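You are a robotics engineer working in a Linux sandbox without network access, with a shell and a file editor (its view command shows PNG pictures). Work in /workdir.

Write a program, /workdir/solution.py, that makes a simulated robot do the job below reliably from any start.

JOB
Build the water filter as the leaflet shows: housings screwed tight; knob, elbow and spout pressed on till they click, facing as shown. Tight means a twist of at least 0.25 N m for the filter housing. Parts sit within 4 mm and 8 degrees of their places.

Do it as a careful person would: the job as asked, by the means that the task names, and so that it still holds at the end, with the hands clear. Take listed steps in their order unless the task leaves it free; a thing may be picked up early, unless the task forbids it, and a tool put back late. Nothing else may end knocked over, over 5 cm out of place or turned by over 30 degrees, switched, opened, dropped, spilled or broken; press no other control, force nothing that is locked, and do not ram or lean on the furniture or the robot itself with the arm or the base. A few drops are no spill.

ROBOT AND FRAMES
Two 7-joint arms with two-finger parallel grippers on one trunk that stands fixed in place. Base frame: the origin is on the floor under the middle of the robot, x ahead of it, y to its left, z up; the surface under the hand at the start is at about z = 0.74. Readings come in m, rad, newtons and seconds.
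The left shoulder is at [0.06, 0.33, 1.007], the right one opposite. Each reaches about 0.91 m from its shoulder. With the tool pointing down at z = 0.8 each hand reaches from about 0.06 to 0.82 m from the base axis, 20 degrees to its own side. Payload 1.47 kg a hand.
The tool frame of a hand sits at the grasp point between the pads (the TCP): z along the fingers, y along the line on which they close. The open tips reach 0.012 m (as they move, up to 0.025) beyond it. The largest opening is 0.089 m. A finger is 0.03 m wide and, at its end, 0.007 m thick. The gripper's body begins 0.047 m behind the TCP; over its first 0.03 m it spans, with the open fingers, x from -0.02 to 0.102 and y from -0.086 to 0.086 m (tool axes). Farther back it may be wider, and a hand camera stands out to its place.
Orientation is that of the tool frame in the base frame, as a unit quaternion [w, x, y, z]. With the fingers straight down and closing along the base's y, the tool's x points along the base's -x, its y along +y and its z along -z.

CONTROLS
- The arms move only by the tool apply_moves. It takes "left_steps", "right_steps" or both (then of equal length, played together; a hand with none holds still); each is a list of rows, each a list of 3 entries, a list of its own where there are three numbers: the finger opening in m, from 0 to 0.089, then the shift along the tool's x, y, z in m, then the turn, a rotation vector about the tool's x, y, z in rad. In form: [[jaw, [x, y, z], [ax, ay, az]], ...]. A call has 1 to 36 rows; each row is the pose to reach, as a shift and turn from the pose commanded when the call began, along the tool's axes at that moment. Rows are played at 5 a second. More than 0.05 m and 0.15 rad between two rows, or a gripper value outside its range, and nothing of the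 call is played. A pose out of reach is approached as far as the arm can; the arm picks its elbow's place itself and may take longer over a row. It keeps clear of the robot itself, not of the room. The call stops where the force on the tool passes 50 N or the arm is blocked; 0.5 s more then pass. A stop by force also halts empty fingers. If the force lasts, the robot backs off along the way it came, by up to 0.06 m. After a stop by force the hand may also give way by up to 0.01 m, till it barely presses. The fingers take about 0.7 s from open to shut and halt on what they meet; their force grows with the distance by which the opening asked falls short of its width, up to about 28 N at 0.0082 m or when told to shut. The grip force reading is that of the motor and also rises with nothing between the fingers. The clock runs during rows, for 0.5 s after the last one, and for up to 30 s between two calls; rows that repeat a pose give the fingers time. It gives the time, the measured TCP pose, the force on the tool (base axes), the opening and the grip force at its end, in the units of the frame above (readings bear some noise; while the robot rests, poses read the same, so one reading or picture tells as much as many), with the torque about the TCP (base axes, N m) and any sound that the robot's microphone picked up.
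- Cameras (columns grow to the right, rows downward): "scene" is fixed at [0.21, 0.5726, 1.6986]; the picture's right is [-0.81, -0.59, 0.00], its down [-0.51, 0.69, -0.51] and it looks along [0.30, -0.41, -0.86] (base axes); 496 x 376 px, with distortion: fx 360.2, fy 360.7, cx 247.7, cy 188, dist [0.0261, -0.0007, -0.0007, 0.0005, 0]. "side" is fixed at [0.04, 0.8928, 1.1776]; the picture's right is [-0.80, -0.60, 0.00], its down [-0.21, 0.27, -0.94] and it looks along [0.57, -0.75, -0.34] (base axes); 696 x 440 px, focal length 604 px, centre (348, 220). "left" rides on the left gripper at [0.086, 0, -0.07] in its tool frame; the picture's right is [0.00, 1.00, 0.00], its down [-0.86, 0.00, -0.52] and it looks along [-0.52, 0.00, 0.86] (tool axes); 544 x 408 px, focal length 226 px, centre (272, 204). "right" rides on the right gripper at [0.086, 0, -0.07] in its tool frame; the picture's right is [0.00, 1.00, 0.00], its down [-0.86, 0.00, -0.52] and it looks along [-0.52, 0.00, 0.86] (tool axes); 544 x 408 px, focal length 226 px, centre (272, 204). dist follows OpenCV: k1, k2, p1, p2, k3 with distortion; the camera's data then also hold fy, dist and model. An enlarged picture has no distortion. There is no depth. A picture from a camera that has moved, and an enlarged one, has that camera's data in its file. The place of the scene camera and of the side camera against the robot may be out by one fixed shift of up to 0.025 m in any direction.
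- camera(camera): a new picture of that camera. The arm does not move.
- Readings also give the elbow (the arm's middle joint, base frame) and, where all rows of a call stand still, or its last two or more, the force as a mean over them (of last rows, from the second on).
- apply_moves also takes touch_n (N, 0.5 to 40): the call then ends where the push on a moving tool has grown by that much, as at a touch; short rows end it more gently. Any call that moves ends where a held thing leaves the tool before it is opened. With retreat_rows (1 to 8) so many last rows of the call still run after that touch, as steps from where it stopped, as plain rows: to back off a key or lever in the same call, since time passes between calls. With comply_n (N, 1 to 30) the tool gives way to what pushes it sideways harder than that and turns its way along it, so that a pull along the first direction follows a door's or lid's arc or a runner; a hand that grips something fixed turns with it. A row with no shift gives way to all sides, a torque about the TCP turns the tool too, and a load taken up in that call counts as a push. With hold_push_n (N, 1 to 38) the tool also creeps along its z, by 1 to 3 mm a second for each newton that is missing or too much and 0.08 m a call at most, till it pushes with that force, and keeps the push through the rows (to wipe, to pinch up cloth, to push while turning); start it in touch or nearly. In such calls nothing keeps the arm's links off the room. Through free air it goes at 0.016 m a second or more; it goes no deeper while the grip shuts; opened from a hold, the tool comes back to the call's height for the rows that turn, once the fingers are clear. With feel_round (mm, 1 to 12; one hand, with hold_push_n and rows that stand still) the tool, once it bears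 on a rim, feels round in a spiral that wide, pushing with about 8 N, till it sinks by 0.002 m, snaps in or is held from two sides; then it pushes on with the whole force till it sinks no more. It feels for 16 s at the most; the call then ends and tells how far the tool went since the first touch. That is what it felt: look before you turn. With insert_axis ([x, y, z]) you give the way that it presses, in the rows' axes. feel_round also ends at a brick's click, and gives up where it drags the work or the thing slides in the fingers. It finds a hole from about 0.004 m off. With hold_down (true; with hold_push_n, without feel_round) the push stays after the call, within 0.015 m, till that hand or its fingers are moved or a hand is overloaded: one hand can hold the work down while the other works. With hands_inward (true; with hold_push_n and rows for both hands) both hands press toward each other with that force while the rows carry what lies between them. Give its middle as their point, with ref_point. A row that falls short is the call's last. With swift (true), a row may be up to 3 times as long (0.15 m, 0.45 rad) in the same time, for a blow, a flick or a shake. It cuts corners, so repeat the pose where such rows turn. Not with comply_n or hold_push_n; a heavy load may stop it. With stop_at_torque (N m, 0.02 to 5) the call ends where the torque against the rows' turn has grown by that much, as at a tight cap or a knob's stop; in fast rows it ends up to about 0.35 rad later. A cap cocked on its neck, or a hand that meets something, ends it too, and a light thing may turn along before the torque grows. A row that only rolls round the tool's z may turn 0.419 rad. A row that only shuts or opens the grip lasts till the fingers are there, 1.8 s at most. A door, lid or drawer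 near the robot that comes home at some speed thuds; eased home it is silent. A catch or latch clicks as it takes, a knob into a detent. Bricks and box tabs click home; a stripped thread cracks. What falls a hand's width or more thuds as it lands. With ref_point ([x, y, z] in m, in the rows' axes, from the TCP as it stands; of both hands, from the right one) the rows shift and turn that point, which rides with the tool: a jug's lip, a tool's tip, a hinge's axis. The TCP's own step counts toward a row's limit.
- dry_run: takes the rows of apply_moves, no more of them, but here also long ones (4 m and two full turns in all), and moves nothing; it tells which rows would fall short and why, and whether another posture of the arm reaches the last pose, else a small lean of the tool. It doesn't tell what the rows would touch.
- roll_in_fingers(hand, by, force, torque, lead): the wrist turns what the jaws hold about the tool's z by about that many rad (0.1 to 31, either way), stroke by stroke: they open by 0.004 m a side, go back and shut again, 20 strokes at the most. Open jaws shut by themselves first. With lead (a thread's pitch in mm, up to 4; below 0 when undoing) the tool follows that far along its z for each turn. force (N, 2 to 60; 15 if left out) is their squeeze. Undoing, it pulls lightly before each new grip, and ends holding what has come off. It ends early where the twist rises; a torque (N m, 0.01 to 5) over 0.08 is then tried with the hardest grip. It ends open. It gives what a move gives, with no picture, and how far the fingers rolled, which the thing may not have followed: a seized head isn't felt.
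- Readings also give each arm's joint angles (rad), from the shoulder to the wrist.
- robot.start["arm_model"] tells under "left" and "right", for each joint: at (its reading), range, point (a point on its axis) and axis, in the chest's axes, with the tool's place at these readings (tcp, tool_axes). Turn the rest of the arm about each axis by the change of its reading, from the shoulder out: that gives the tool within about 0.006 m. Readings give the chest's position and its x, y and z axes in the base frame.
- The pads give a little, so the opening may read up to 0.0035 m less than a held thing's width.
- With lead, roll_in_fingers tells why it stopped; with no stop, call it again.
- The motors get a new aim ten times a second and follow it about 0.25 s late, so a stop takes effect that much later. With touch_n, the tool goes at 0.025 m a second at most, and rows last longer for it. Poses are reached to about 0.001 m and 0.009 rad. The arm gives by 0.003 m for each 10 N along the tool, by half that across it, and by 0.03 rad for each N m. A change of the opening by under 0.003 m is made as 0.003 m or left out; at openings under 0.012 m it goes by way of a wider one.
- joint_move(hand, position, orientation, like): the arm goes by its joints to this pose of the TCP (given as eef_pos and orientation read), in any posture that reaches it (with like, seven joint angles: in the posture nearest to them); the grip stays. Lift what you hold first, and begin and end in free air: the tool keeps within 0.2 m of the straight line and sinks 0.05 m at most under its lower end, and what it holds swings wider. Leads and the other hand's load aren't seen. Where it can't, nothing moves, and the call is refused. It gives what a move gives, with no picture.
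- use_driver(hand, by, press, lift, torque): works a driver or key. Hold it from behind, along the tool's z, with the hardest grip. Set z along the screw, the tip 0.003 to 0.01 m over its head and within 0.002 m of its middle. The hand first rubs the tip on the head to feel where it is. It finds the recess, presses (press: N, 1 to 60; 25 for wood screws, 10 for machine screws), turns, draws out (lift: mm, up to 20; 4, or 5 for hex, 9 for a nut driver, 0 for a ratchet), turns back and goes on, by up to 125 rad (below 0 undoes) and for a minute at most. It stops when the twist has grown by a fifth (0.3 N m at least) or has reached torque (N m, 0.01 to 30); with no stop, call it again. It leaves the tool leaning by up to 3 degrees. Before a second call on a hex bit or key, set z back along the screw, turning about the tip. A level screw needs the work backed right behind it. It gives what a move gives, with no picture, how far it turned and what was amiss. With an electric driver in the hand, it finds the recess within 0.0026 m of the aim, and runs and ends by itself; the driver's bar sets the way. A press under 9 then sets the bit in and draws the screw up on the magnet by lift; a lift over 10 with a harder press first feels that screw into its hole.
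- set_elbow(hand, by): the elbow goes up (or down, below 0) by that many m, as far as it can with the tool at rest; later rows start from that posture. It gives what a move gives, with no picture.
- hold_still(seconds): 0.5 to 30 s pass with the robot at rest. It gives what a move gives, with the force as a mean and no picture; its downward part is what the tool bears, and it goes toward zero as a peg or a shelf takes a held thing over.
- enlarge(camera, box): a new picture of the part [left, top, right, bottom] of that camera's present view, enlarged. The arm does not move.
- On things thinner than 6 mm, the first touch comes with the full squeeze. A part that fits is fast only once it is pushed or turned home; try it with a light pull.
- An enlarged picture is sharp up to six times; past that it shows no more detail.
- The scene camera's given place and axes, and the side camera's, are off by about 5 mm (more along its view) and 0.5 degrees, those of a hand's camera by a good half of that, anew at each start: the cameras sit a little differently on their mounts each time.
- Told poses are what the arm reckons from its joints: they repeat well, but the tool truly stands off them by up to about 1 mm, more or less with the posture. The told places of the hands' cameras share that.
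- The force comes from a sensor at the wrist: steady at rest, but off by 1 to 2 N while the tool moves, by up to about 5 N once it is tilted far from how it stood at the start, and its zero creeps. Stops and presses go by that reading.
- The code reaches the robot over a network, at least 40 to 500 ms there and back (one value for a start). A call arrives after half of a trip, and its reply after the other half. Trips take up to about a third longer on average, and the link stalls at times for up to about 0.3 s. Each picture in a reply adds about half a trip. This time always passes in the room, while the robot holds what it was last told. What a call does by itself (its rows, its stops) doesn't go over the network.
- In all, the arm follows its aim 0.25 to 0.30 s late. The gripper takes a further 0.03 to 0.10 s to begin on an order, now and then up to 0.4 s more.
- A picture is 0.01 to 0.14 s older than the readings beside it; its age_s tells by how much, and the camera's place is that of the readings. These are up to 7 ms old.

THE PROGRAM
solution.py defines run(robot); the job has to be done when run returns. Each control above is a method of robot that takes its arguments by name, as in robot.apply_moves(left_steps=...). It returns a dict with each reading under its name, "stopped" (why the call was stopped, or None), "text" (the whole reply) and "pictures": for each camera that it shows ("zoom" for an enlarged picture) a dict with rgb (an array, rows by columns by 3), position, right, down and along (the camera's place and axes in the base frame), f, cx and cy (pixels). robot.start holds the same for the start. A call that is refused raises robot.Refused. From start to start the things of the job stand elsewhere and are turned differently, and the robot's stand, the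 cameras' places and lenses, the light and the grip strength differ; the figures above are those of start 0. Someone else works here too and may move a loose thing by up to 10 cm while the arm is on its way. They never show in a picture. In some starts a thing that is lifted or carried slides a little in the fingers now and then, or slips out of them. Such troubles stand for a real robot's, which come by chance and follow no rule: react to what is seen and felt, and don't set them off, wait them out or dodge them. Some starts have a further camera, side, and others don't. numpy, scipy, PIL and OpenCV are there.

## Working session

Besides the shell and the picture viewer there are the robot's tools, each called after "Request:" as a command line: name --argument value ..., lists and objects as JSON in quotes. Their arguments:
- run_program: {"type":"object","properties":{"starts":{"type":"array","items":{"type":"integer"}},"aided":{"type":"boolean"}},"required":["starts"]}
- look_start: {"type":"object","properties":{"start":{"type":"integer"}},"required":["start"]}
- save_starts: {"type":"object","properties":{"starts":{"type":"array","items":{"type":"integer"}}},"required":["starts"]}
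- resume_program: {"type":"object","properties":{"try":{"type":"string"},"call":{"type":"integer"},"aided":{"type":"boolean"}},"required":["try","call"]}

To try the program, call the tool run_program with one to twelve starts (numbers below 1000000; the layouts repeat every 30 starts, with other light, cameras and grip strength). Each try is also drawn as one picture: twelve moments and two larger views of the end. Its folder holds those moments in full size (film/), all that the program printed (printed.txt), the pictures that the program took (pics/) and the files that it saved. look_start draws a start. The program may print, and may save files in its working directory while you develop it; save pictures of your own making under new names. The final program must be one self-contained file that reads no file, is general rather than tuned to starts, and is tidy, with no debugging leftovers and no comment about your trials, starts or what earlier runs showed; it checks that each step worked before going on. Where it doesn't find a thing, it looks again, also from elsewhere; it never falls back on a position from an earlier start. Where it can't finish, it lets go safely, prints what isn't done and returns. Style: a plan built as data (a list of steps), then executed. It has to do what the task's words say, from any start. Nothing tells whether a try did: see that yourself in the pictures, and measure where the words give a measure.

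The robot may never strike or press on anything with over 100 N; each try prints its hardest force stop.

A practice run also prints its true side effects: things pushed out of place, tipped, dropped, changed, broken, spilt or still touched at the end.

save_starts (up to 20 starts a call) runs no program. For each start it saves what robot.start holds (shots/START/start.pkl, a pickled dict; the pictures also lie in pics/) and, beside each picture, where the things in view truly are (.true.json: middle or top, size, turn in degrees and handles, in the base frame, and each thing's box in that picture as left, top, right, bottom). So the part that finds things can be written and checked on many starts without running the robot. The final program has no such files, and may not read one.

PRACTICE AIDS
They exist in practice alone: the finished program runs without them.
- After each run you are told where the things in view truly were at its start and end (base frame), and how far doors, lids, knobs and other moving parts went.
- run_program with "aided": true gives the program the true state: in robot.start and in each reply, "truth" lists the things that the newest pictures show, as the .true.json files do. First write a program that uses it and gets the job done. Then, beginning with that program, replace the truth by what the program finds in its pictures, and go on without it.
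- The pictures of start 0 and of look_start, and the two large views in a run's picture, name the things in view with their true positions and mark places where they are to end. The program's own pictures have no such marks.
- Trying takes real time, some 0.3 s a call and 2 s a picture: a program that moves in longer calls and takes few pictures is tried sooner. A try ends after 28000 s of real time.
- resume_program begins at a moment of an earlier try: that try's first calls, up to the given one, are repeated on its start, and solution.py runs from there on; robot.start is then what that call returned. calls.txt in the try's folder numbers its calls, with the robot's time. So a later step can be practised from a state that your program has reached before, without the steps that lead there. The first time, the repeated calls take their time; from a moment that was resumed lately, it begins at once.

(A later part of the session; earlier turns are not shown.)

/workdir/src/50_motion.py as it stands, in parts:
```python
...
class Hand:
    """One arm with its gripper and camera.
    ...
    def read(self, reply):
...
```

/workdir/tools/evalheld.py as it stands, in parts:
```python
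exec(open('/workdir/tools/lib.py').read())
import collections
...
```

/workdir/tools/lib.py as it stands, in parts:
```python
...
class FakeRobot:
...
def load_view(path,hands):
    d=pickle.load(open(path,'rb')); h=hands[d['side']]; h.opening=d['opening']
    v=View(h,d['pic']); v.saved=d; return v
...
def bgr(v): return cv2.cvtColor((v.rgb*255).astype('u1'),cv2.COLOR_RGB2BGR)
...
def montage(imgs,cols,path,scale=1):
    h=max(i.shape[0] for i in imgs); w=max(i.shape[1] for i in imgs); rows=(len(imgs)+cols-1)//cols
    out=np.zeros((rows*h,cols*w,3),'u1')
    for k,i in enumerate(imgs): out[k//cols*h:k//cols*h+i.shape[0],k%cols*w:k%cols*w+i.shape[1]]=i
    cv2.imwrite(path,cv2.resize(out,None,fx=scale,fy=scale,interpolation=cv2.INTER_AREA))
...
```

```bash
cd /workdir; cat src/10_geometry.py src/20_hand_model.py src/40_vision.py
```

```text
# ---------------------------------------------------------------- geometry

def unit(v):
    return v / np.maximum(np.linalg.norm(v, axis=-1, keepdims=True), 1e-12)


def pose(position=(0, 0, 0), axes=np.eye(3)):
    T = np.eye(4)
    T[:3, :3], T[:3, 3] = axes, position
    return T


def shift(x=0.0, y=0.0, z=0.0):
    return pose((x, y, z))


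def turn(axis, angle):
    return pose(axes=Rotation.from_rotvec(np.asarray(axis, float) * angle).as_matrix())


def nudge(six):
    return pose(six[:3], Rotation.from_rotvec(six[3:]).as_matrix())


def inverse(T):
    return pose(-T[:3, :3].T @ T[:3, 3], T[:3, :3].T)


def carry(T, points):
    return np.asarray(points) @ T[:3, :3].T + T[:3, 3]


def frame(position, z_axis, x_hint):
    z = unit(np.asarray(z_axis, float))
    y = unit(np.cross(z, x_hint))
    return pose(position, np.stack([np.cross(y, z), y, z], axis=1))


def rotation_vector(A, B):
    return Rotation.from_matrix(A[:3, :3].T @ B[:3, :3]).as_rotvec()


def distance(A, B):
    return float(np.linalg.norm(A[:3, 3] - B[:3, 3]))


def angle_between(a, b):
    return float(np.arccos(np.clip(unit(a) @ unit(b), -1, 1)))


def heading(v):
    return float(np.arctan2(v[1], v[0]))


def wrapped(angle):
    return (angle + np.pi) % (2 * np.pi) - np.pi


def around(angles):
    return np.stack([np.cos(angles), np.sin(angles), np.zeros_like(angles)], axis=-1)


def slab(start, way, low, high):
    """Where lines run between two planes, as a span of their parameter."""
    way = np.where(np.abs(way) < 1e-12, 1e-12, way)
    a, b = (low - start) / way, (high - start) / way
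    return np.minimum(a, b), np.maximum(a, b)


class Tube:
    """A cylinder with an optional bore, along the z of its own frame; sizes in mm."""

    def __init__(self, radius, low, high, bore=0, at=(0, 0, 0), axis=Z, colour=None,
                 bevel=0.3, edges="top foot sides"):
        self.pose = frame(np.array(at) * MM, axis, Y if abs(axis[0]) > 0.7 else X)
        self.radius, self.bore, self.bevel = radius * MM, bore * MM, bevel * MM
        self.low, self.high = low * MM, high * MM
        self.colour, self.edges = colour, edges

    def surface(self, gap):
        heights = np.linspace(self.low, self.high, int((self.high - self.low) / gap) + 2)
        angles = np.linspace(0, 2 * np.pi, int(7 * self.radius / gap) + 4, endpoint=False)
        wall = (around(angles)[:, None] * self.radius + heights[:, None] * Z).reshape(-1, 3)
        return np.vstack([wall, around(angles[::3]) * self.bore + self.high * Z])

    def filling(self):
        """A few points well inside the material."""
        radius = (self.radius + self.bore) / 2 if self.bore else 0.6 * self.radius
        heights = np.linspace(self.low, self.high, int((self.high - self.low) / 0.025) + 3)[1:-1]
        ring = around(np.linspace(0, 2 * np.pi, 8 if radius > 4 * MM else 2, endpoint=False)) * radius
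        return (ring[:, None] + heights[:, None] * Z).reshape(-1, 3)

    def outline(self, eye, gap):
        """Points and tangents of the rims and of the two sides as seen from the eye."""
        points, tangents = [np.zeros((0, 3))], [np.zeros((0, 3))]
        rims = [z for name, z in (("top", self.high - self.bevel), ("foot", self.low + self.bevel))
                if name in self.edges]
        for height, radius in product(rims, [self.radius - self.bevel] + [self.bore + self.bevel] * (self.bore > 0)):
            angles = np.linspace(0, 2 * np.pi, int(6.3 * radius / gap) + 6, endpoint=False)
            points.append(around(angles) * radius + height * Z)
            tangents.append(around(angles + np.pi / 2))
        away = np.hypot(eye[0], eye[1])
        if "sides" in self.edges and away > 1.2 * self.radius:
            count = int((self.high - self.low) / gap) + 3
            heights = np.linspace(self.low, self.high, count)[1:-1, None] * Z
            for side in (-1, 1):
                angle = heading(eye) + side * np.arccos(self.radius / away)
                points.append(around(np.array(angle)) * self.radius + heights)
                tangents.append(np.tile(Z, (len(heights), 1)))
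        return np.vstack(points), np.vstack(tangents)

    def blocks(self, points, eye, grow):
        """Which lines of sight from the points to the eye pass through the material."""
        way = eye - points
        a = np.maximum((way[:, :2] ** 2).sum(1), 1e-12)
        b = (way[:, :2] * points[:, :2]).sum(1)

        def span(radius):
            square = b * b - a * ((points[:, :2] ** 2).sum(1) - radius ** 2)
            root = np.where(square > 0, np.sqrt(np.abs(square)), -np.inf)
            return (-b - root) / a, (-b + root) / a

        first, last = slab(points[:, 2], way[:, 2], self.low - grow, self.high + grow)
        enter, leave = span(self.radius + grow)
        first, last = np.maximum(np.maximum(first, enter), 0), np.minimum(np.minimum(last, leave), 1)
        if not self.bore:
            return first < last
        enter, leave = span(self.bore - grow)
        return (first < last) & ((first < enter) | (last > leave))

    def depth(self, points):
        """Distance from the points to the material, below zero inside."""
        radius = np.hypot(points[:, 0], points[:, 1])
        side = np.maximum(radius - self.radius, self.bore - radius if self.bore else -1)
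        end = np.maximum(self.low - points[:, 2], points[:, 2] - self.high)
        return np.hypot(np.maximum(side, 0), np.maximum(end, 0)) + np.minimum(np.maximum(side, end), 0)


class Hoop(Tube):
    """A ring of round cord."""

    def outline(self, eye, gap):
        angles = np.linspace(0, 2 * np.pi, int(6.3 * self.radius / gap) + 6, endpoint=False)
        tangents = around(angles + np.pi / 2)
        cord = around(angles) * (self.radius + self.bore) / 2 + Z * (self.low + self.high) / 2
        across = unit(np.cross(tangents, eye - cord)) * (self.radius - self.bore) / 2
        return np.vstack([cord + across, cord - across]), np.vstack([tangents, tangents])


class Block:
    """A box given by its spans along x, y and z, in mm."""

    def __init__(self, x, y, z, placed=np.eye(4), colour=None, edges=""):
        spans = np.sort(np.array([x, y, z], float), axis=1) * MM
        self.pose = placed @ pose(spans.mean(1))
        self.half = (spans[:, 1] - spans[:, 0]) / 2
        self.colour, self.edges = colour, edges

    def lattice(self, half, gap):
        axes = [np.linspace(-h, h, int(2 * h / gap) + 2) for h in half]
        return np.stack(np.meshgrid(*axes), axis=-1).reshape(-1, 3)

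    def surface(self, gap):
        points = self.lattice(self.half, max(gap, self.half.max() / 12))
        return points[(np.abs(points) > self.half - 1e-9).any(1)]

    def filling(self):
        points = self.lattice(0.85 * self.half, self.half.max() / 4)
        return points[points[:, 2] > 0]

    def outline(self, eye, gap):
        """Points and tangents of the edges round the top face."""
        points, tangents = [np.zeros((0, 3))], [np.zeros((0, 3))]
        for along, side in product((0, 1), (-1, 1)) if self.edges else ():
            count = int(min(2 * self.half[along] / gap, 20)) + 2
            line = np.tile(self.half * (side, side, 1), (count, 1))
            line[:, along] = np.linspace(-0.9, 0.9, count) * self.half[along]
            points.append(line)
            tangents.append(np.tile(np.eye(3)[along], (count, 1)))
        return np.vstack(points), np.vstack(tangents)

    def blocks(self, points, eye, grow):
        first, last = slab(points, eye - points, -self.half - grow, self.half + grow)
        return np.maximum(first.max(1), 0) < np.minimum(last.min(1), 1)

    def depth(self, points):
        out = np.abs(points) - self.half
        return np.linalg.norm(np.maximum(out, 0), axis=1) + np.minimum(out.max(1), 0)


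def hidden(points, eye, placed_solids, grow):
    """Which points cannot be seen from the eye past (pose, solid) pairs."""
    result = np.zeros(len(points), bool)
    for T, solid in placed_solids:
        back = inverse(T @ solid.pose)
        result |= solid.blocks(carry(back, points), carry(back, eye), grow)
    return result


# ---------------------------------------------------------------- the hand's own shape

WIDEST = 0.089
PAD_HALF = 0.015
CAMERA_MOUNT = pose((0.086, 0, -0.07), np.array([[0, -0.8551, -0.5185], [1, 0, 0], [0, -0.5185, 0.8551]]))
WRIST_BACK, WRIST_ASIDE, UPPER_ARM, FOREARM = 0.247, 0.076, 0.2976, 0.351


def tip_reach(opening):
    """How far the fingertips stand beyond the TCP; they swing on links of 55 mm."""
    return np.sqrt(0.055 ** 2 - (opening / 2 - 0.009) ** 2) - 0.0305


def finger_solids(opening):
    half, tip = opening / 2 / MM, tip_reach(opening) / MM
    return [block for side in (-1, 1) for block in (
        Block((-15, 15), (side * half, side * (half + 7)), (tip - 38, tip)),
        Block((-10, 10), (side * half, side * (half + 14)), (tip - 40, tip - 9)),
        Block((-17, 17), (side * max(half - 12, 0), side * (half + 20)), (-50, tip - 37)),
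        Block((-9, 9), (side * half, side * (half + 43)), (-85, tip - 52)))]


HAND_BODY = [Block((-22, 22), (-51, 51), (-80, -47)),
             Block((-36, 36), (-52, 52), (-170, -80)),
             Block((-52, -25), (-18, 18), (-120, -76)),
             Block((70, 108), (-20, 20), (-92, -54)),
             Block((30, 90), (-8, 8), (-130, -80)),
             Tube(48, -300, -150)]


# ---------------------------------------------------------------- seeing

EDGE_FLOOR, EDGE_FULL = 0.008, 0.04
Marks = namedtuple("Marks", "view scale points pixels normals")


def ramp(value, zero, one):
    return np.clip((value - zero) / (one - zero), 0, 1)


def tones(rgb):
    """Redness, blueness and lightness, as logarithms."""
    red, green, blue = np.moveaxis(np.log(cv2.GaussianBlur(rgb, (0, 0), 0.8) + 0.02), -1, 0)
    return np.stack([red - green, blue - green, green], axis=-1)


def colour_layers(tone):
    """How well each pixel fits the parts' colours, from its tone against the table's wood."""
    red, blue, light = np.moveaxis(tone, -1, 0)
    cool = blue - red
    plain = ramp(cool, 0.95, 0.75) * ramp(red + blue, -0.45, -0.25)
    grey = ramp(cool, 0.17, 0.35) * plain
    slope = np.hypot(*np.gradient(light))
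    layers = {"grey": grey,
              "busy": ramp(cv2.GaussianBlur(slope, (0, 0), 1.5), 0.03, 0.09),
              "white": grey * ramp(light, -0.3, 0.1),
              "glass": grey * ramp(light, -0.7, -0.4) * ramp(light, 0.55, 0.25),
              "dark": np.maximum(grey * ramp(light, 0.15, -0.2), ramp(light, -0.9, -1.2) * plain),
              "pale": ramp(cool, 0.06, 0.2) * plain * ramp(light, -0.8, -0.3),
              "red": ramp(red, 0.12, 0.35),
              "green": ramp(red + blue, -0.4, -0.7) * ramp(red, -0.3, -0.5),
              "blue": ramp(cool, 0.75, 1.05) * ramp(blue, 0.35, 0.5),
              "wood": ramp(np.hypot(red, blue), 0.22, 0.12) * ramp(light, -1.2, -0.9)}
    layers["other"] = 1 - layers["wood"]
    layers["ground"] = np.maximum(layers["wood"], grey * ramp(light, 0.0, 0.3))
    return {name: (255 * layer).astype(np.uint8) for name, layer in layers.items()}


class View:
    """One picture of a hand's camera, with the place that it was taken from."""

    def __init__(self, hand, picture):
        self.hand, self.opening = hand, hand.opening
        axes = np.stack([picture[name] for name in ("right", "down", "along")], axis=1)
        self.told = pose(picture["position"], Rotation.from_matrix(axes).as_matrix())
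        self.focal = picture["f"]
        self.principal = np.array([picture["cx"], picture["cy"]]) - 0.5
        self.rgb = np.asarray(picture["rgb"], np.float32) / 255
        self.size = np.array(self.rgb.shape[1::-1])
        self.smooth = cv2.GaussianBlur(np.sqrt(self.rgb), (0, 0), 0.8)
        self.made = {}

    @property
    def camera(self):
        return self.hand.offset @ self.told @ self.hand.lens_error

    @property
    def tool(self):
        return self.hand.offset @ self.told @ inverse(CAMERA_MOUNT)

    def project(self, points, camera=None):
        local = carry(inverse(self.camera if camera is None else camera), points)
        return self.focal * local[..., :2] / np.maximum(local[..., 2:], 1e-3) + self.principal

    def pixels_per_metre(self, point):
        return self.focal / max(carry(inverse(self.camera), point)[2], 0.03)

    def inside(self, pixels, margin=1):
        return ((pixels >= margin) & (pixels <= self.size - 1 - margin)).all(-1)

    def lookup(self, layer, pixels):
        cells = np.clip(np.rint(pixels), 0, self.size - 1).astype(int)
        return layer[cells[..., 1], cells[..., 0]]

    def own_solids(self):
        return [(self.tool, solid) for solid in finger_solids(self.opening) + HAND_BODY[:1]]

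    def past(self, screens, margin):
        """Where the picture is not covered by (pose, solid) pairs, with a margin in pixels."""
        mask = np.ones(self.rgb.shape[:2], np.uint8)
        for T, solid in screens:
            points = carry(T @ solid.pose, solid.surface(0.01))
            points = points[carry(inverse(self.camera), points)[:, 2] > 0.01]
            if len(points):
                cv2.fillConvexPoly(mask, cv2.convexHull(self.project(points).astype(np.int32)), 0)
        mask[[0, -1]] = mask[:, [0, -1]] = 0
        return cv2.erode(mask, np.ones((2 * margin + 1,) * 2, np.uint8)).astype(bool)

    def open_sight(self):
        if self.made.get("lens") is not self.hand.lens_error:
            self.made.update(lens=self.hand.lens_error, open=self.past(self.own_solids(), 3))
        return self.made["open"]

    def edge_layers(self):
        """Edge strength from 0 to 255, for eight directions of the edge's normal."""
        if "edges" not in self.made:
            gx, gy = (cv2.Sobel(self.smooth, -1, *order, scale=1 / 8) for order in ((1, 0), (0, 1)))
            layers = []
            for c, s, _ in around(np.arange(8) * np.pi / 8):
                across = np.linalg.norm(c * gx + s * gy, axis=2)
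                along = np.linalg.norm(c * gy - s * gx, axis=2)
                ridge = across - along - 0.5 * cv2.GaussianBlur(across, (0, 0), 2.5)
                layers.append(np.sqrt(np.clip((ridge - 0.002) / 0.025, 0, 1)) * 255)
            self.made["edges"] = np.stack(layers).astype(np.uint8)
        return self.made["edges"]

    def colour(self, name):
        if "colours" not in self.made:
            self.made["colours"] = colour_layers(tones(self.rgb) - self.hand.wood)
        return self.made["colours"][name]

    def marks(self, T, points, tangents):
        """Model edge points that lie in the picture, with their pixels and normals."""
        pixels = self.project(carry(T, points))
        way = unit(self.project(carry(T, points + 1e-4 * tangents)) - pixels)
        keep = self.inside(pixels, 2)
        scale = self.pixels_per_metre(carry(T, points[keep].mean(0))) if keep.any() else 0.0
        return Marks(self, scale, points[keep], pixels[keep], way[keep, ::-1] * (1, -1))

    def shows(self, points, screens=()):
        """Which of the points lie in the picture, hidden neither by the hand nor by the screens."""
        pixels = self.project(points)
        seen = self.inside(pixels, 2)
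        if np.linalg.norm(points - self.tool[:3, 3], axis=1).min() < 0.06:
            screens = self.own_solids() + list(screens)
        else:
            seen &= self.lookup(self.open_sight(), pixels)
        return seen & ~hidden(points, self.camera[:3, 3], screens, 0.0) if seen.any() else seen

    def may_show(self, kind, T):
        middle = carry(T, kind.centre)
        return self.inside(self.project(middle), -kind.reach * self.pixels_per_metre(middle))

    def visible_edges(self, T, kind, screens=()):
        eye = self.camera[:3, 3]
        gap = max(2 * MM, 5 / self.pixels_per_metre(carry(T, kind.centre)))
        points, tangents = [], []
        for solid in kind.solids:
            p, t = solid.outline(carry(inverse(T @ solid.pose), eye), gap)
            points.append(carry(solid.pose, p))
            tangents.append(t @ solid.pose[:3, :3].T)
        points, tangents = np.vstack(points), np.vstack(tangents)
        keep = self.shows(carry(T, points), screens)
        keep &= ~hidden(carry(T, points), eye, [(T, s) for s in kind.solids], -0.7 * MM)
        return self.marks(T, points[keep], tangents[keep])

    def trace(self, marks, reach):
        """Search along each mark's normal; gives the edge's offset in pixels and a weight."""
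        steps = np.arange(-np.ceil(reach) - 1.5, np.ceil(reach) + 1.6, 0.5)
        line = marks.pixels[:, None] + steps[:, None] * marks.normals[:, None]
        aside = marks.normals[:, None, ::-1] * (1.3, -1.3)
        profile = sum(cv2.remap(self.smooth, (line + k * aside).astype(np.float32), None, cv2.INTER_LINEAR,
                                borderMode=cv2.BORDER_REPLICATE) for k in (-1, 0, 1)) / 3
        slope = np.linalg.norm(profile[:, 2:] - profile[:, :-2], axis=2)
        before, here, after = slope[:, :-2], slope[:, 1:-1], slope[:, 2:]
        merit = (np.minimum(here, EDGE_FULL) + 0.1 * here) * np.exp(-(steps[2:-2] / reach) ** 2)
        merit *= (here >= before) & (here >= after)
        best = (np.arange(len(merit)), merit.argmax(1))
        bend = np.minimum(before[best] - 2 * here[best] + after[best], -1e-9)
        offset = steps[2:-2][best[1]] + 0.5 * np.clip(0.5 * (before[best] - after[best]) / bend, -1, 1)
        return offset, np.clip((here[best] - EDGE_FLOOR) / EDGE_FULL, 0, 1) * (merit[best] > 0)


def settle(start, spread, reaches, gather, pixels_of):
    """Move parameters till model edges lie on picture edges.

    spread holds each parameter's prior deviation (0 keeps it fixed); gather(x) gives the
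    marks, and pixels_of(x, i, marks) the pixels of the i-th of them. Each reach (in mm) is
    one round of search. Returns the parameters and the share of marks that met an edge.
    """
    x, free = np.array(start, float), np.flatnonzero(spread)
    prior = np.diag(1 / np.asarray(spread, float)[free] ** 2)
    support = 0.0
    for reach in reaches:
        rows = []
        for i, marks in enumerate(gather(x)):
            if len(marks.points) == 0:
                continue
            span = float(np.clip(reach * MM * marks.scale, 2, 30))
            offset, weight = marks.view.trace(marks, span)
            slopes = [((pixels_of(x + 1e-5 * np.eye(len(x))[k], i, marks) - marks.pixels)
                       * marks.normals).sum(1) / 1e-5 for k in free]
            close = max(0.9, 0.35 * MM * marks.scale)
            rows.append(np.column_stack([offset, weight, np.full(len(offset), span),
                                         np.full(len(offset), close)] + slopes))
        if not rows:
            return x, 0.0
        table = np.vstack(rows)
        (offset, weight, span, close), J = table[:, :4].T, table[:, 4:]
        step = np.zeros(len(free))
        for width in (0.6, 0.4, 0.3, 0.25):
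            w = weight / (1 + ((offset - J @ step) / (width * span)) ** 2) ** 2 / close ** 2
            step = np.linalg.solve(J.T @ (J * w[:, None]) + prior, J.T @ (w * offset) - prior @ x[free])
        x[free] += step
        support = float(np.mean(np.minimum(3 * weight, 1) * (np.abs(offset - J @ step) < close)))
    return x, support


def moved(T, kind, six, pivot=None):
    """T shifted and turned in a pivot's frame; without one, about the part's middle in the base's axes."""
    pivot = pose(carry(T, kind.centre)) if pivot is None else pivot
    return pivot @ nudge(six) @ inverse(pivot) @ T


def fit(kind, T, views, spread, reaches=(2, 1.2, 0.7), screens=(), pivot=None, begin=None):
    """Refine a pose; spread is in mm and degrees. Returns the pose and its edge support."""
    def gather(x):
        return [v.visible_edges(moved(T, kind, x, pivot), kind, screens) for v in views]

    def pixels_of(x, _, marks):
        return marks.view.project(carry(moved(T, kind, x, pivot), marks.points))

    spread = np.array(spread, float) * np.repeat([MM, DEG], 3)
    x, support = settle(np.zeros(6) if begin is None else begin, spread, reaches, gather, pixels_of)
    return moved(T, kind, x, pivot), support


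def sweep(kind, T, views, spans, screens=(), pivot=None):
    """Try a grid of small moves (spans in mm and degrees); gives the best, and how it meets edges."""
    marks = [m for m in (v.visible_edges(T, kind, screens) for v in views) if len(m.points)]
    if not marks:
        return np.zeros(6), 0.0
    pixel = 1 / max(m.scale for m in marks)
    spans = np.array(spans, float) * np.repeat([MM, DEG], 3)
    steps = np.repeat([pixel, pixel / kind.reach], 3) * 1.2
    while np.prod(2 * np.ceil(spans / steps) + 1) > 4000:
        steps *= 1.15
    grid = np.array(list(product(*(np.linspace(-s, s, 2 * int(np.ceil(s / d)) + 1) for s, d in zip(spans, steps)))))
    total = np.zeros(len(grid))
    for m in marks:
        some = slice(None, None, len(m.points) // 120 + 1)
        points, pixels, normals = m.points[some], m.pixels[some], m.normals[some]
        slopes = np.stack([m.view.project(carry(moved(T, kind, 1e-5 * e, pivot), points)) - pixels
                           for e in np.eye(6)]) / 1e-5
        cells = np.clip(np.rint(pixels + np.tensordot(grid, slopes, 1)), 0, m.view.size - 1).astype(int)
        bins = np.rint(np.arctan2(normals[:, 1], normals[:, 0]) * 8 / np.pi).astype(int) % 8
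        slack = int(steps[0] * m.scale / 2.5)
        layers = m.view.edge_layers()
        if slack:
            layers = np.stack([cv2.dilate(layer, np.ones((2 * slack + 1,) * 2, np.uint8)) for layer in layers])
        total += layers[bins, cells[..., 1], cells[..., 0]].mean(1) * len(m.points)
    return grid[total.argmax()], total.max() / 255 / sum(len(m.points) for m in marks)


def locate(kind, T, views, spans, screens=(), pivot=None):
    """Find a part within the spans (mm and degrees) of a guessed pose."""
    begin = sweep(kind, T, views, spans, screens, pivot)[0]
    return fit(kind, T, views, spans, screens=screens, pivot=pivot, begin=begin)
```

```bash
cd /workdir; cat src/45_finding.py; cat tools/lib.py; for n in 0 1 2 4 5 7; do echo == $n; grep -E "RING|PRINT|spread touch|smooth touch" runs/016_start$n/log.txt | cut -c1-200; done
```

```text
# ---------------------------------------------------------------- finding

CELL = 0.004
WORK_AREA = ((0.24, -0.72), (1.0, 0.72))
Find = namedtuple("Find", "score kind pose")


def wood_tone(views):
    samples = np.vstack([tones(v.rgb)[v.open_sight()][::17] for v in views])
    return np.median(samples[samples[:, 0] - samples[:, 1] > 0.25], axis=0)


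def halo(kind):
    """Points on the table round a part that rests over the origin."""
    return around(np.arange(12) * np.pi / 6) * (kind.reach + 0.012) + TABLE * Z


class ColourMap:
    """The colours that a set of views shows on level grids over an area."""

    def __init__(self, views, area=WORK_AREA, screens=()):
        self.sights = [(v, (v.open_sight() & v.past(screens, 2)).astype(np.float32)) for v in views]
        self.corner = np.array(area[0])
        self.shape = tuple(np.ceil((area[1] - self.corner) / CELL).astype(int))
        self.levels = {}

    def warp(self, view, layer, z):
        grid = np.array([[0, CELL, self.corner[0]], [CELL, 0, self.corner[1]], [0, 0, z], [0, 0, 1]])
        lens = np.array([[view.focal, 0, view.principal[0]], [0, view.focal, view.principal[1]], [0, 0, 1]])
        return cv2.warpPerspective(layer, lens @ (inverse(view.camera) @ grid)[:3], self.shape[::-1],
                                   flags=cv2.INTER_LINEAR | cv2.WARP_INVERSE_MAP).astype(np.float32)

    def level(self, colour, z):
        """The mean fit to a colour at a height, over the views that show the place."""
        key = colour, round(z / 0.006)
        if key not in self.levels:
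            total, weight = 0.0, 0.3
            for view, sight in self.sights:
                seen = self.warp(view, sight, key[1] * 0.006)
                total = total + seen * self.warp(view, view.colour(colour), key[1] * 0.006) / 255
                weight = weight + seen
            self.levels[key] = total / weight
        return self.levels[key]

    def share(self, colour, points):
        """For each cell, how well the points fit a colour if their origin is moved there."""
        total = np.zeros(self.shape, np.float32)
        for x, y, z in points:
            move = np.array([[1, 0, -round(y / CELL)], [0, 1, -round(x / CELL)]], np.float32)
            total += cv2.warpAffine(self.level(colour, z), move, self.shape[::-1], flags=cv2.INTER_NEAREST)
        return total / len(points)

    def match(self, kind, T):
        shares = [self.share(colour, carry(T, points)) for colour, points in kind.colours]
        if kind.reach < 0.1:
            ground = self.share("ground", halo(kind))
            return (np.mean(shares, axis=0) + np.min(shares, axis=0)) / 2 * np.sqrt(ground)
        return np.mean(shares, axis=0)

    def places(self, kind, rests, yaws):
        """The likeliest places by colour alone, best first, each with the poses worth trying there."""
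        groups = [[turn(Z, yaw) @ rest for yaw in ([0] if kind.round and abs(rest[2, 2]) > 0.99 else yaws)]
                  for rest in rests]
        matches = [np.stack([self.match(kind, T) for T in group]) for group in groups]
        best = cv2.GaussianBlur(np.concatenate(matches).max(0), (0, 0), 0.8)
        cells = np.argwhere((best == maximum_filter(best, 5)) & (best > 0.2))
        for i, j in sorted(cells, key=lambda cell: -best[cell[0], cell[1]]):
            poses = []
            for group, match in zip(groups, matches):
                near = match[:, max(i - 2, 0):i + 3, max(j - 2, 0):j + 3]
                by_yaw = near.max((1, 2))
                peaks = np.flatnonzero(by_yaw >= maximum_filter(by_yaw, 3, mode="wrap"))
                for k in sorted(peaks, key=lambda k: -by_yaw[k])[:3]:
                    cell = np.array(np.unravel_index(near[k].argmax(), near[k].shape)) + np.maximum((i - 2, j - 2), 0)
                    if by_yaw[k] > 0.75 * best[i, j]:
                        poses.append(shift(*(self.corner + CELL * cell)) @ group[k])
            yield poses


def colour_share(colour, points, views, screens):
    values = np.concatenate([v.lookup(v.colour(colour), v.project(points)[v.shows(points, screens)])
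                             for v in views] + [[]])
    return values.sum() / 255 / (len(values) + 0.2 * len(points))


def colour_fit(kind, T, views, screens=()):
    """How well the pictures show the part's colours where T puts it."""
    return float(np.mean([colour_share(colour, carry(T, points), views, screens) for colour, points in kind.colours]))


def examine(kind, poses, views, screens=()):
    """Fit the best of some rough poses to the pictures, and score it by edges and colour."""
    views = [v for v in views if v.may_show(kind, poses[0])]
    tries = []
    for T in poses:
        spans = (8, 8, 0, 0, 0, 0 if kind.round and abs(T[2, 2]) > 0.99 else 10)
        begin, edges = sweep(kind, T, views, spans, screens)
        colour = colour_fit(kind, moved(T, kind, begin), views, screens)
        tries.append((edges * np.sqrt(colour) * (1.1 if T[2, 2] > 0.99 else 1), T, spans, begin))
    _, T, spans, begin = max(tries, key=lambda one: one[0])
    T, support = fit(kind, T, views, spans, screens=screens, begin=begin)
    alone = 1.0
    if kind.reach < 0.1:
        ring = halo(kind) + carry(T, kind.centre) * (1, 1, 0)
        alone = ramp(colour_share("ground", ring, views, [*screens, *Thing(kind, T).placed_solids()]), -0.3, 0.5)
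    return Find(support * np.sqrt(colour_fit(kind, T, views, screens)) * alone, kind, T)


def pad_outline(opening):
    """Points and tangents along the edges of the two pads, in the tool's frame."""
    tip, points, tangents = tip_reach(opening) - 0.8 * MM, [], []
    for y in (-opening / 2, opening / 2):
        for start, way, length in (((-14.7 * MM, y, tip - 3 * MM), -Z, 20),
                                   ((-12 * MM, y, tip), X, 24),
                                   ((14.7 * MM, y + np.sign(y) * 1.5 * MM, tip), np.sign(y) * Y, 4)):
            points.append(np.array(start) + np.arange(length)[:, None] * MM * way)
            tangents.append(np.tile(way, (length, 1)))
    return np.vstack(points), np.vstack(tangents)


def calibrate(hand, base, base_views, pad_view):
    """Find how the camera truly sits on the hand, from pictures of the base and of the pads.

    The unknowns are the camera's offset (6), the base's offset (6) and the pads' gap (1).
    """
    spread = np.array([3, 3, 6, 0, 0, 0, 5, 5, 1, 0, 0, 0, 0.01]) * MM
    spread[[3, 4, 5, 9, 10, 11, 12]] = 0.5 * DEG, 0.5 * DEG, 0.5 * DEG, 0.1 * DEG, 0.1 * DEG, 2 * DEG, 0.01
    hand.lens_error = np.eye(4)
    corners = np.array([(*at, DECK + 8) for at in NECKS + [INLET, OUTLET]]) * MM
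    sighted = [v.project(carry(locate(BASE, base, [v], (12, 12, 6, 0, 0, 1.5))[0], corners)) for v in base_views]

    def placed(x, i):
        if i < len(base_views):
            return moved(base, BASE, x[6:12])
        return pad_view.tool @ np.diag([1, 1 + x[12], 1, 1])

    def pixels(x, i, view, points):
        return view.project(carry(placed(x, i), points), view.told @ nudge(x[:6]))

    def gather(x):
        hand.lens_error = nudge(x[:6])
        marks = [v.visible_edges(placed(x, 0), BASE) for v in base_views]
        return marks + [pad_view.marks(placed(x, len(marks)), *pad_outline(pad_view.opening))]

    def misfit(x):
        return np.concatenate([(pixels(x, i, v, corners) - sighted[i]).ravel()
                               for i, v in enumerate(base_views)] + [x / spread])

    rough = least_squares(misfit, np.zeros(13), x_scale=spread, loss="soft_l1").x
    x, support = settle(rough, spread, (2, 1.5, 1, 0.7, 0.6), gather, lambda x, i, m: pixels(x, i, m.view, m.points))
    hand.lens_error = nudge(x[:6])
    return placed(x, 0), support
import sys, os, glob, pickle, time, json
os.environ['OMP_NUM_THREADS']='1'; os.environ['OPENBLAS_NUM_THREADS']='1'
src=''.join(open(f).read() for f in sorted(glob.glob('/workdir/src/*.py')))
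exec(compile(src,'src','exec'))
np.set_printoptions(precision=4, suppress=True, linewidth=200)
class FakeRobot:
    def __init__(s,n): s.start=pickle.load(open(f'/workdir/shots/{n%30}/start.pkl','rb'))
def load_view(path,hands):
    d=pickle.load(open(path,'rb')); h=hands[d['side']]; h.opening=d['opening']
    v=View(h,d['pic']); v.saved=d; return v
def load_run(dirn,n):
    r=FakeRobot(n); hands={s:Hand(r,s) for s in ('left','right')}
    return hands,[load_view(f,hands) for f in sorted(glob.glob(dirn+'/v*.pkl'))]
def survey_dir(n): return '/workdir/runs/%s_start%d'%('011' if n==0 else '012',n)
def bgr(v): return cv2.cvtColor((v.rgb*255).astype('u1'),cv2.COLOR_RGB2BGR)
def draw(v,things,scale=1,img=None,col=(0,255,0),screens=()):
    if img is None: img=cv2.resize(bgr(v),None,fx=scale,fy=scale,interpolation=cv2.INTER_CUBIC)
    for kind,T in things:
        m=v.visible_edges(T,kind,screens)
        for p in m.pixels: cv2.circle(img,(int(round(((p[0]+.5)*scale-.5)*16)),int(round(((p[1]+.5)*scale-.5)*16))),int(16*0.8),col,-1,cv2.LINE_AA,4)
    return img
def montage(imgs,cols,path,scale=1):
    h=max(i.shape[0] for i in imgs); w=max(i.shape[1] for i in imgs); rows=(len(imgs)+cols-1)//cols
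    out=np.zeros((rows*h,cols*w,3),'u1')
    for k,i in enumerate(imgs): out[k//cols*h:k//cols*h+i.shape[0],k%cols*w:k%cols*w+i.shape[1]]=i
    cv2.imwrite(path,cv2.resize(out,None,fx=scale,fy=scale,interpolation=cv2.INTER_AREA))
KINDS={k.name:k for k in [BASE,RING,PLUG,HOUSING,KNOB,ELBOW,CUP,GRATE,SPOUT,RACK,STAND,LEAFLET,*CARTRIDGES.values()]}
def load_scene(n):
    d={}
    for f in glob.glob('/workdir/exp/scenes*.pkl'): d.update(pickle.load(open(f,'rb')))
    S=Scene(); S.things=[Thing(KINDS[k],T) for k,T in d[n]]; r=FakeRobot(n)
    return S,[Hand(r,s) for s in ('left','right')]
def describe(m):
    if not m: return 'none'
    h=m.hold; G=m.target.pose@h
    f=lambda T:'yaw%d lean%d'%(heading(-T[:3,0])/DEG,angle_between(T[:3,2],-Z)/DEG)
    return '%s c%.1f w%.0f p%d>%s z%.1f %s'%(m.hand.side[0],m.cost,m.grip.width*1000,m.grip.pitch,f(G),m.target.pose[2,2],m.target.pose[:2,3].round(2))
def restore(v,hands):
    """scene and hand state as they were when the view was taken"""
    d=v.saved; h=hands[d['side']]; h.lens_error=d['lens']; h.offset=d.get('offset',np.eye(4)); h.wood=d['wood']
    S=Scene()
    for t in d['things']:
        if t[0] in KINDS: S.things.append(Thing(KINDS[t[0]],t[1])); S.things[-1].built_in=len(t)>2 and t[2]
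    return S
== 0
[69 130s] RING off0.0 v21 sup 0.97 [-0.2 -0.1] truth [-0.4  0.2  2. ] 0
[91 165s] RING off2.0 v24 sup 0.35 [0.1 0.4] truth [-1.5  1.2 12. ] 21
[97 175s] spread touch stopped in row 7 (right hand): the force on the tool changed by as much as was asked; the commanded pose now lies on the row's line, as far along as the tool got 3.7
[102 180s] RING spread v25 sup 0.38 [-0.1 -0.6] truth [-0.5  0.2 11. ] 17
[106 189s] smooth touch stopped in row 5 (right hand): the force on the tool changed by as much as was asked; the commanded pose now lies on the row's line, as far along as the tool got 13.8
[108 190s] RING smooth v26 sup 0.63 [-0.9 -0.6] truth [-0.5  0.2 10. ] 14
[118 205s] PRINT the sealing ring did not come between the fingers
[293 516s] PRINT clicked True
== 1
[67 134s] RING off0.0 v21 sup 0.52 [-0.2 -0.6] truth [-1.1  0.5 10. ] 14
[73 147s] spread touch stopped in row 6 (left hand): the force on the tool changed by as much as was asked; the commanded pose now lies on the row's line, as far along as the tool got 4.0
[78 152s] RING spread v22 sup 0.62 [1.1 1. ] truth [-1.1  0.5 10. ] 14
[81 160s] smooth touch stopped in row 7 (left hand): the force on the tool changed by as much as was asked; the commanded pose now lies on the row's line, as far along as the tool got 10.2
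[83 161s] RING smooth v23 sup 0.57 [0.1 0.7] truth [-1.1  0.5 10. ] 14
[106 201s] RING off2.0 v26 sup 0.63 [ 0.1 -0.5] truth [-0.1  0.5 11. ] 19
[112 214s] spread touch stopped in row 7 (right hand): the force on the tool changed by as much as was asked; the commanded pose now lies on the row's line, as far along as the tool got 1.4
[117 219s] RING spread v27 sup 1.00 [-1.   0.4] truth [-2.1  1.5  2. ] 0
[137 251s] RING off3.5 v30 sup 0.42 [-0.  -0.4] truth [-2.  -0.5 12. ] 22
[143 268s] spread touch stopped in row 6 (right hand): the force on the tool changed by as much as was asked; the commanded pose now lies on the row's line, as far along as the tool got 4.0
[148 273s] RING spread v31 sup 0.70 [-0.7  0.8] truth [-1.  -0.5 11. ] 18
[151 279s] smooth touch stopped in row 5 (right hand): the force on the tool changed by as much as was asked; the commanded pose now lies on the row's line, as far along as the tool got 14.3
[153 280s] RING smooth v32 sup 0.45 [-0.8  0.7] truth [-1.   0.5 10. ] 14
== 2
[74 146s] RING off0.0 v25 sup 0.94 [0.1 0.2] truth [-0.1  1.3  2. ] 0
[96 184s] RING off2.0 v28 sup 0.87 [-0.4  1.4] truth [0.2 2.3 2. ] 0
[117 213s] RING off3.5 v31 sup 0.36 [-0.4 -0. ] truth [-2.6  2.3 12. ] 21
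[123 224s] spread touch stopped in row 8 (left hand): the force on the tool changed by as much as was asked; the commanded pose now lies on the row's line, as far along as the tool got 1.8
[128 229s] RING spread v32 sup 1.00 [ 0.8 -0.6] truth [1.4 0.3 2. ] 0
[280 493s] PRINT bound
== 4
[70 150s] RING off0.0 v21 sup 0.95 [1.  0.2] truth [1.6 0.7 2. ] 0
[88 179s] RING off2.0 v24 sup 0.87 [1.  0.6] truth [1.4 0.7 2. ] 0
[108 211s] RING off3.5 v27 sup 0.99 [-1.3 -0.4] truth [-0.7  0.7  2. ] 0
[280 542s] PRINT clicked True
== 5
[70 135s] RING off0.0 v21 sup 0.99 [ 1.1 -0.1] truth [1.4 1.5 2. ] 0
[90 171s] RING off2.0 v24 sup 0.42 [-0.2 -0.6] truth [ 1.4  0.5 12. ] 21
[97 187s] spread touch stopped in row 8 (left hand): the force on the tool changed by as much as was asked; the commanded pose now lies on the row's line, as far along as the tool got 0.7
[102 191s] RING spread v25 sup 0.48 [-0.5 -0.4] truth [ 1.4  0.5 12. ] 21
[105 200s] smooth touch stopped in row 5 (left hand): the force on the tool changed by as much as was asked; the commanded pose now lies on the row's line, as far along as the tool got 13.3
[107 201s] RING smooth v26 sup 0.71 [-0.5 -0.5] truth [ 1.4  0.5 11. ] 18
[126 230s] RING off3.5 v29 sup 0.94 [ 1.  -0.8] truth [ 1.3 -0.5  2. ] 0
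== 7
[71 137s] RING off0.0 v21 sup 0.98 [-0.7  1.9] truth [-0.8  2.   2. ] 0
[94 178s] RING off2.0 v24 sup 0.59 [-0.5  0.4] truth [-1.7 -0.  11. ] 20
[99 186s] spread touch stopped in row 7 (right hand): the force on the tool changed by as much as was asked; the commanded pose now lies on the row's line, as far along as the tool got 4.3
[104 190s] RING spread v25 sup 0.36 [-0.   0.9] truth [-0.7  1.  10. ] 18
[109 200s] smooth touch stopped in row 7 (right hand): the force on the tool changed by as much as was asked; the commanded pose now lies on the row's line, as far along as the tool got 10.2
[111 202s] RING smooth v26 sup 0.90 [0.5 0.8] truth [0.3 1.  2. ] 0
[132 238s] RING off3.5 v29 sup 0.45 [0.7 0. ] truth [ 1.5  2.  12. ] 22
[139 252s] spread touch stopped in row 6 (left hand): the force on the tool changed by as much as was asked; the commanded pose now lies on the row's line, as far along as the tool got 5.9
[144 256s] RING spread v30 sup 0.42 [-0.1  0.1] truth [ 0.5  1.  12. ] 20
[151 272s] smooth touch stopped in row 5 (left hand): the force on the tool changed by as much as was asked; the commanded pose now lies on the row's line, as far along as the tool got 15.4
[153 273s] RING smooth v31 sup 0.38 [-0.7  0.6] truth [ 0.5  1.  11. ] 16
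[324 584s] PRINT clicked True
```

```bash
cd /workdir; cat > /tmp/m.py <<'E'
exec(open('/workdir/tools/lib.py').read())
ims=[]
for n,vs in ((0,(21,24,25,26)),(1,(21,22,23,26)),(5,(21,24,25,26))):
    hands={s:Hand(FakeRobot(n),s) for s in ('left','right')}
    for k in vs:
        v=load_view(f'runs/016_start{n}/v{k:03d}.pkl',hands); im=cv2.resize(bgr(v),(440,330)); cv2.putText(im,f'{n}:{k}',(5,20),0,.7,(0,255,255),2); ims.append(im)
montage(ims,4,'/tmp/m.png')
E
python3 /tmp/m.py
```

```text
(no output)
```

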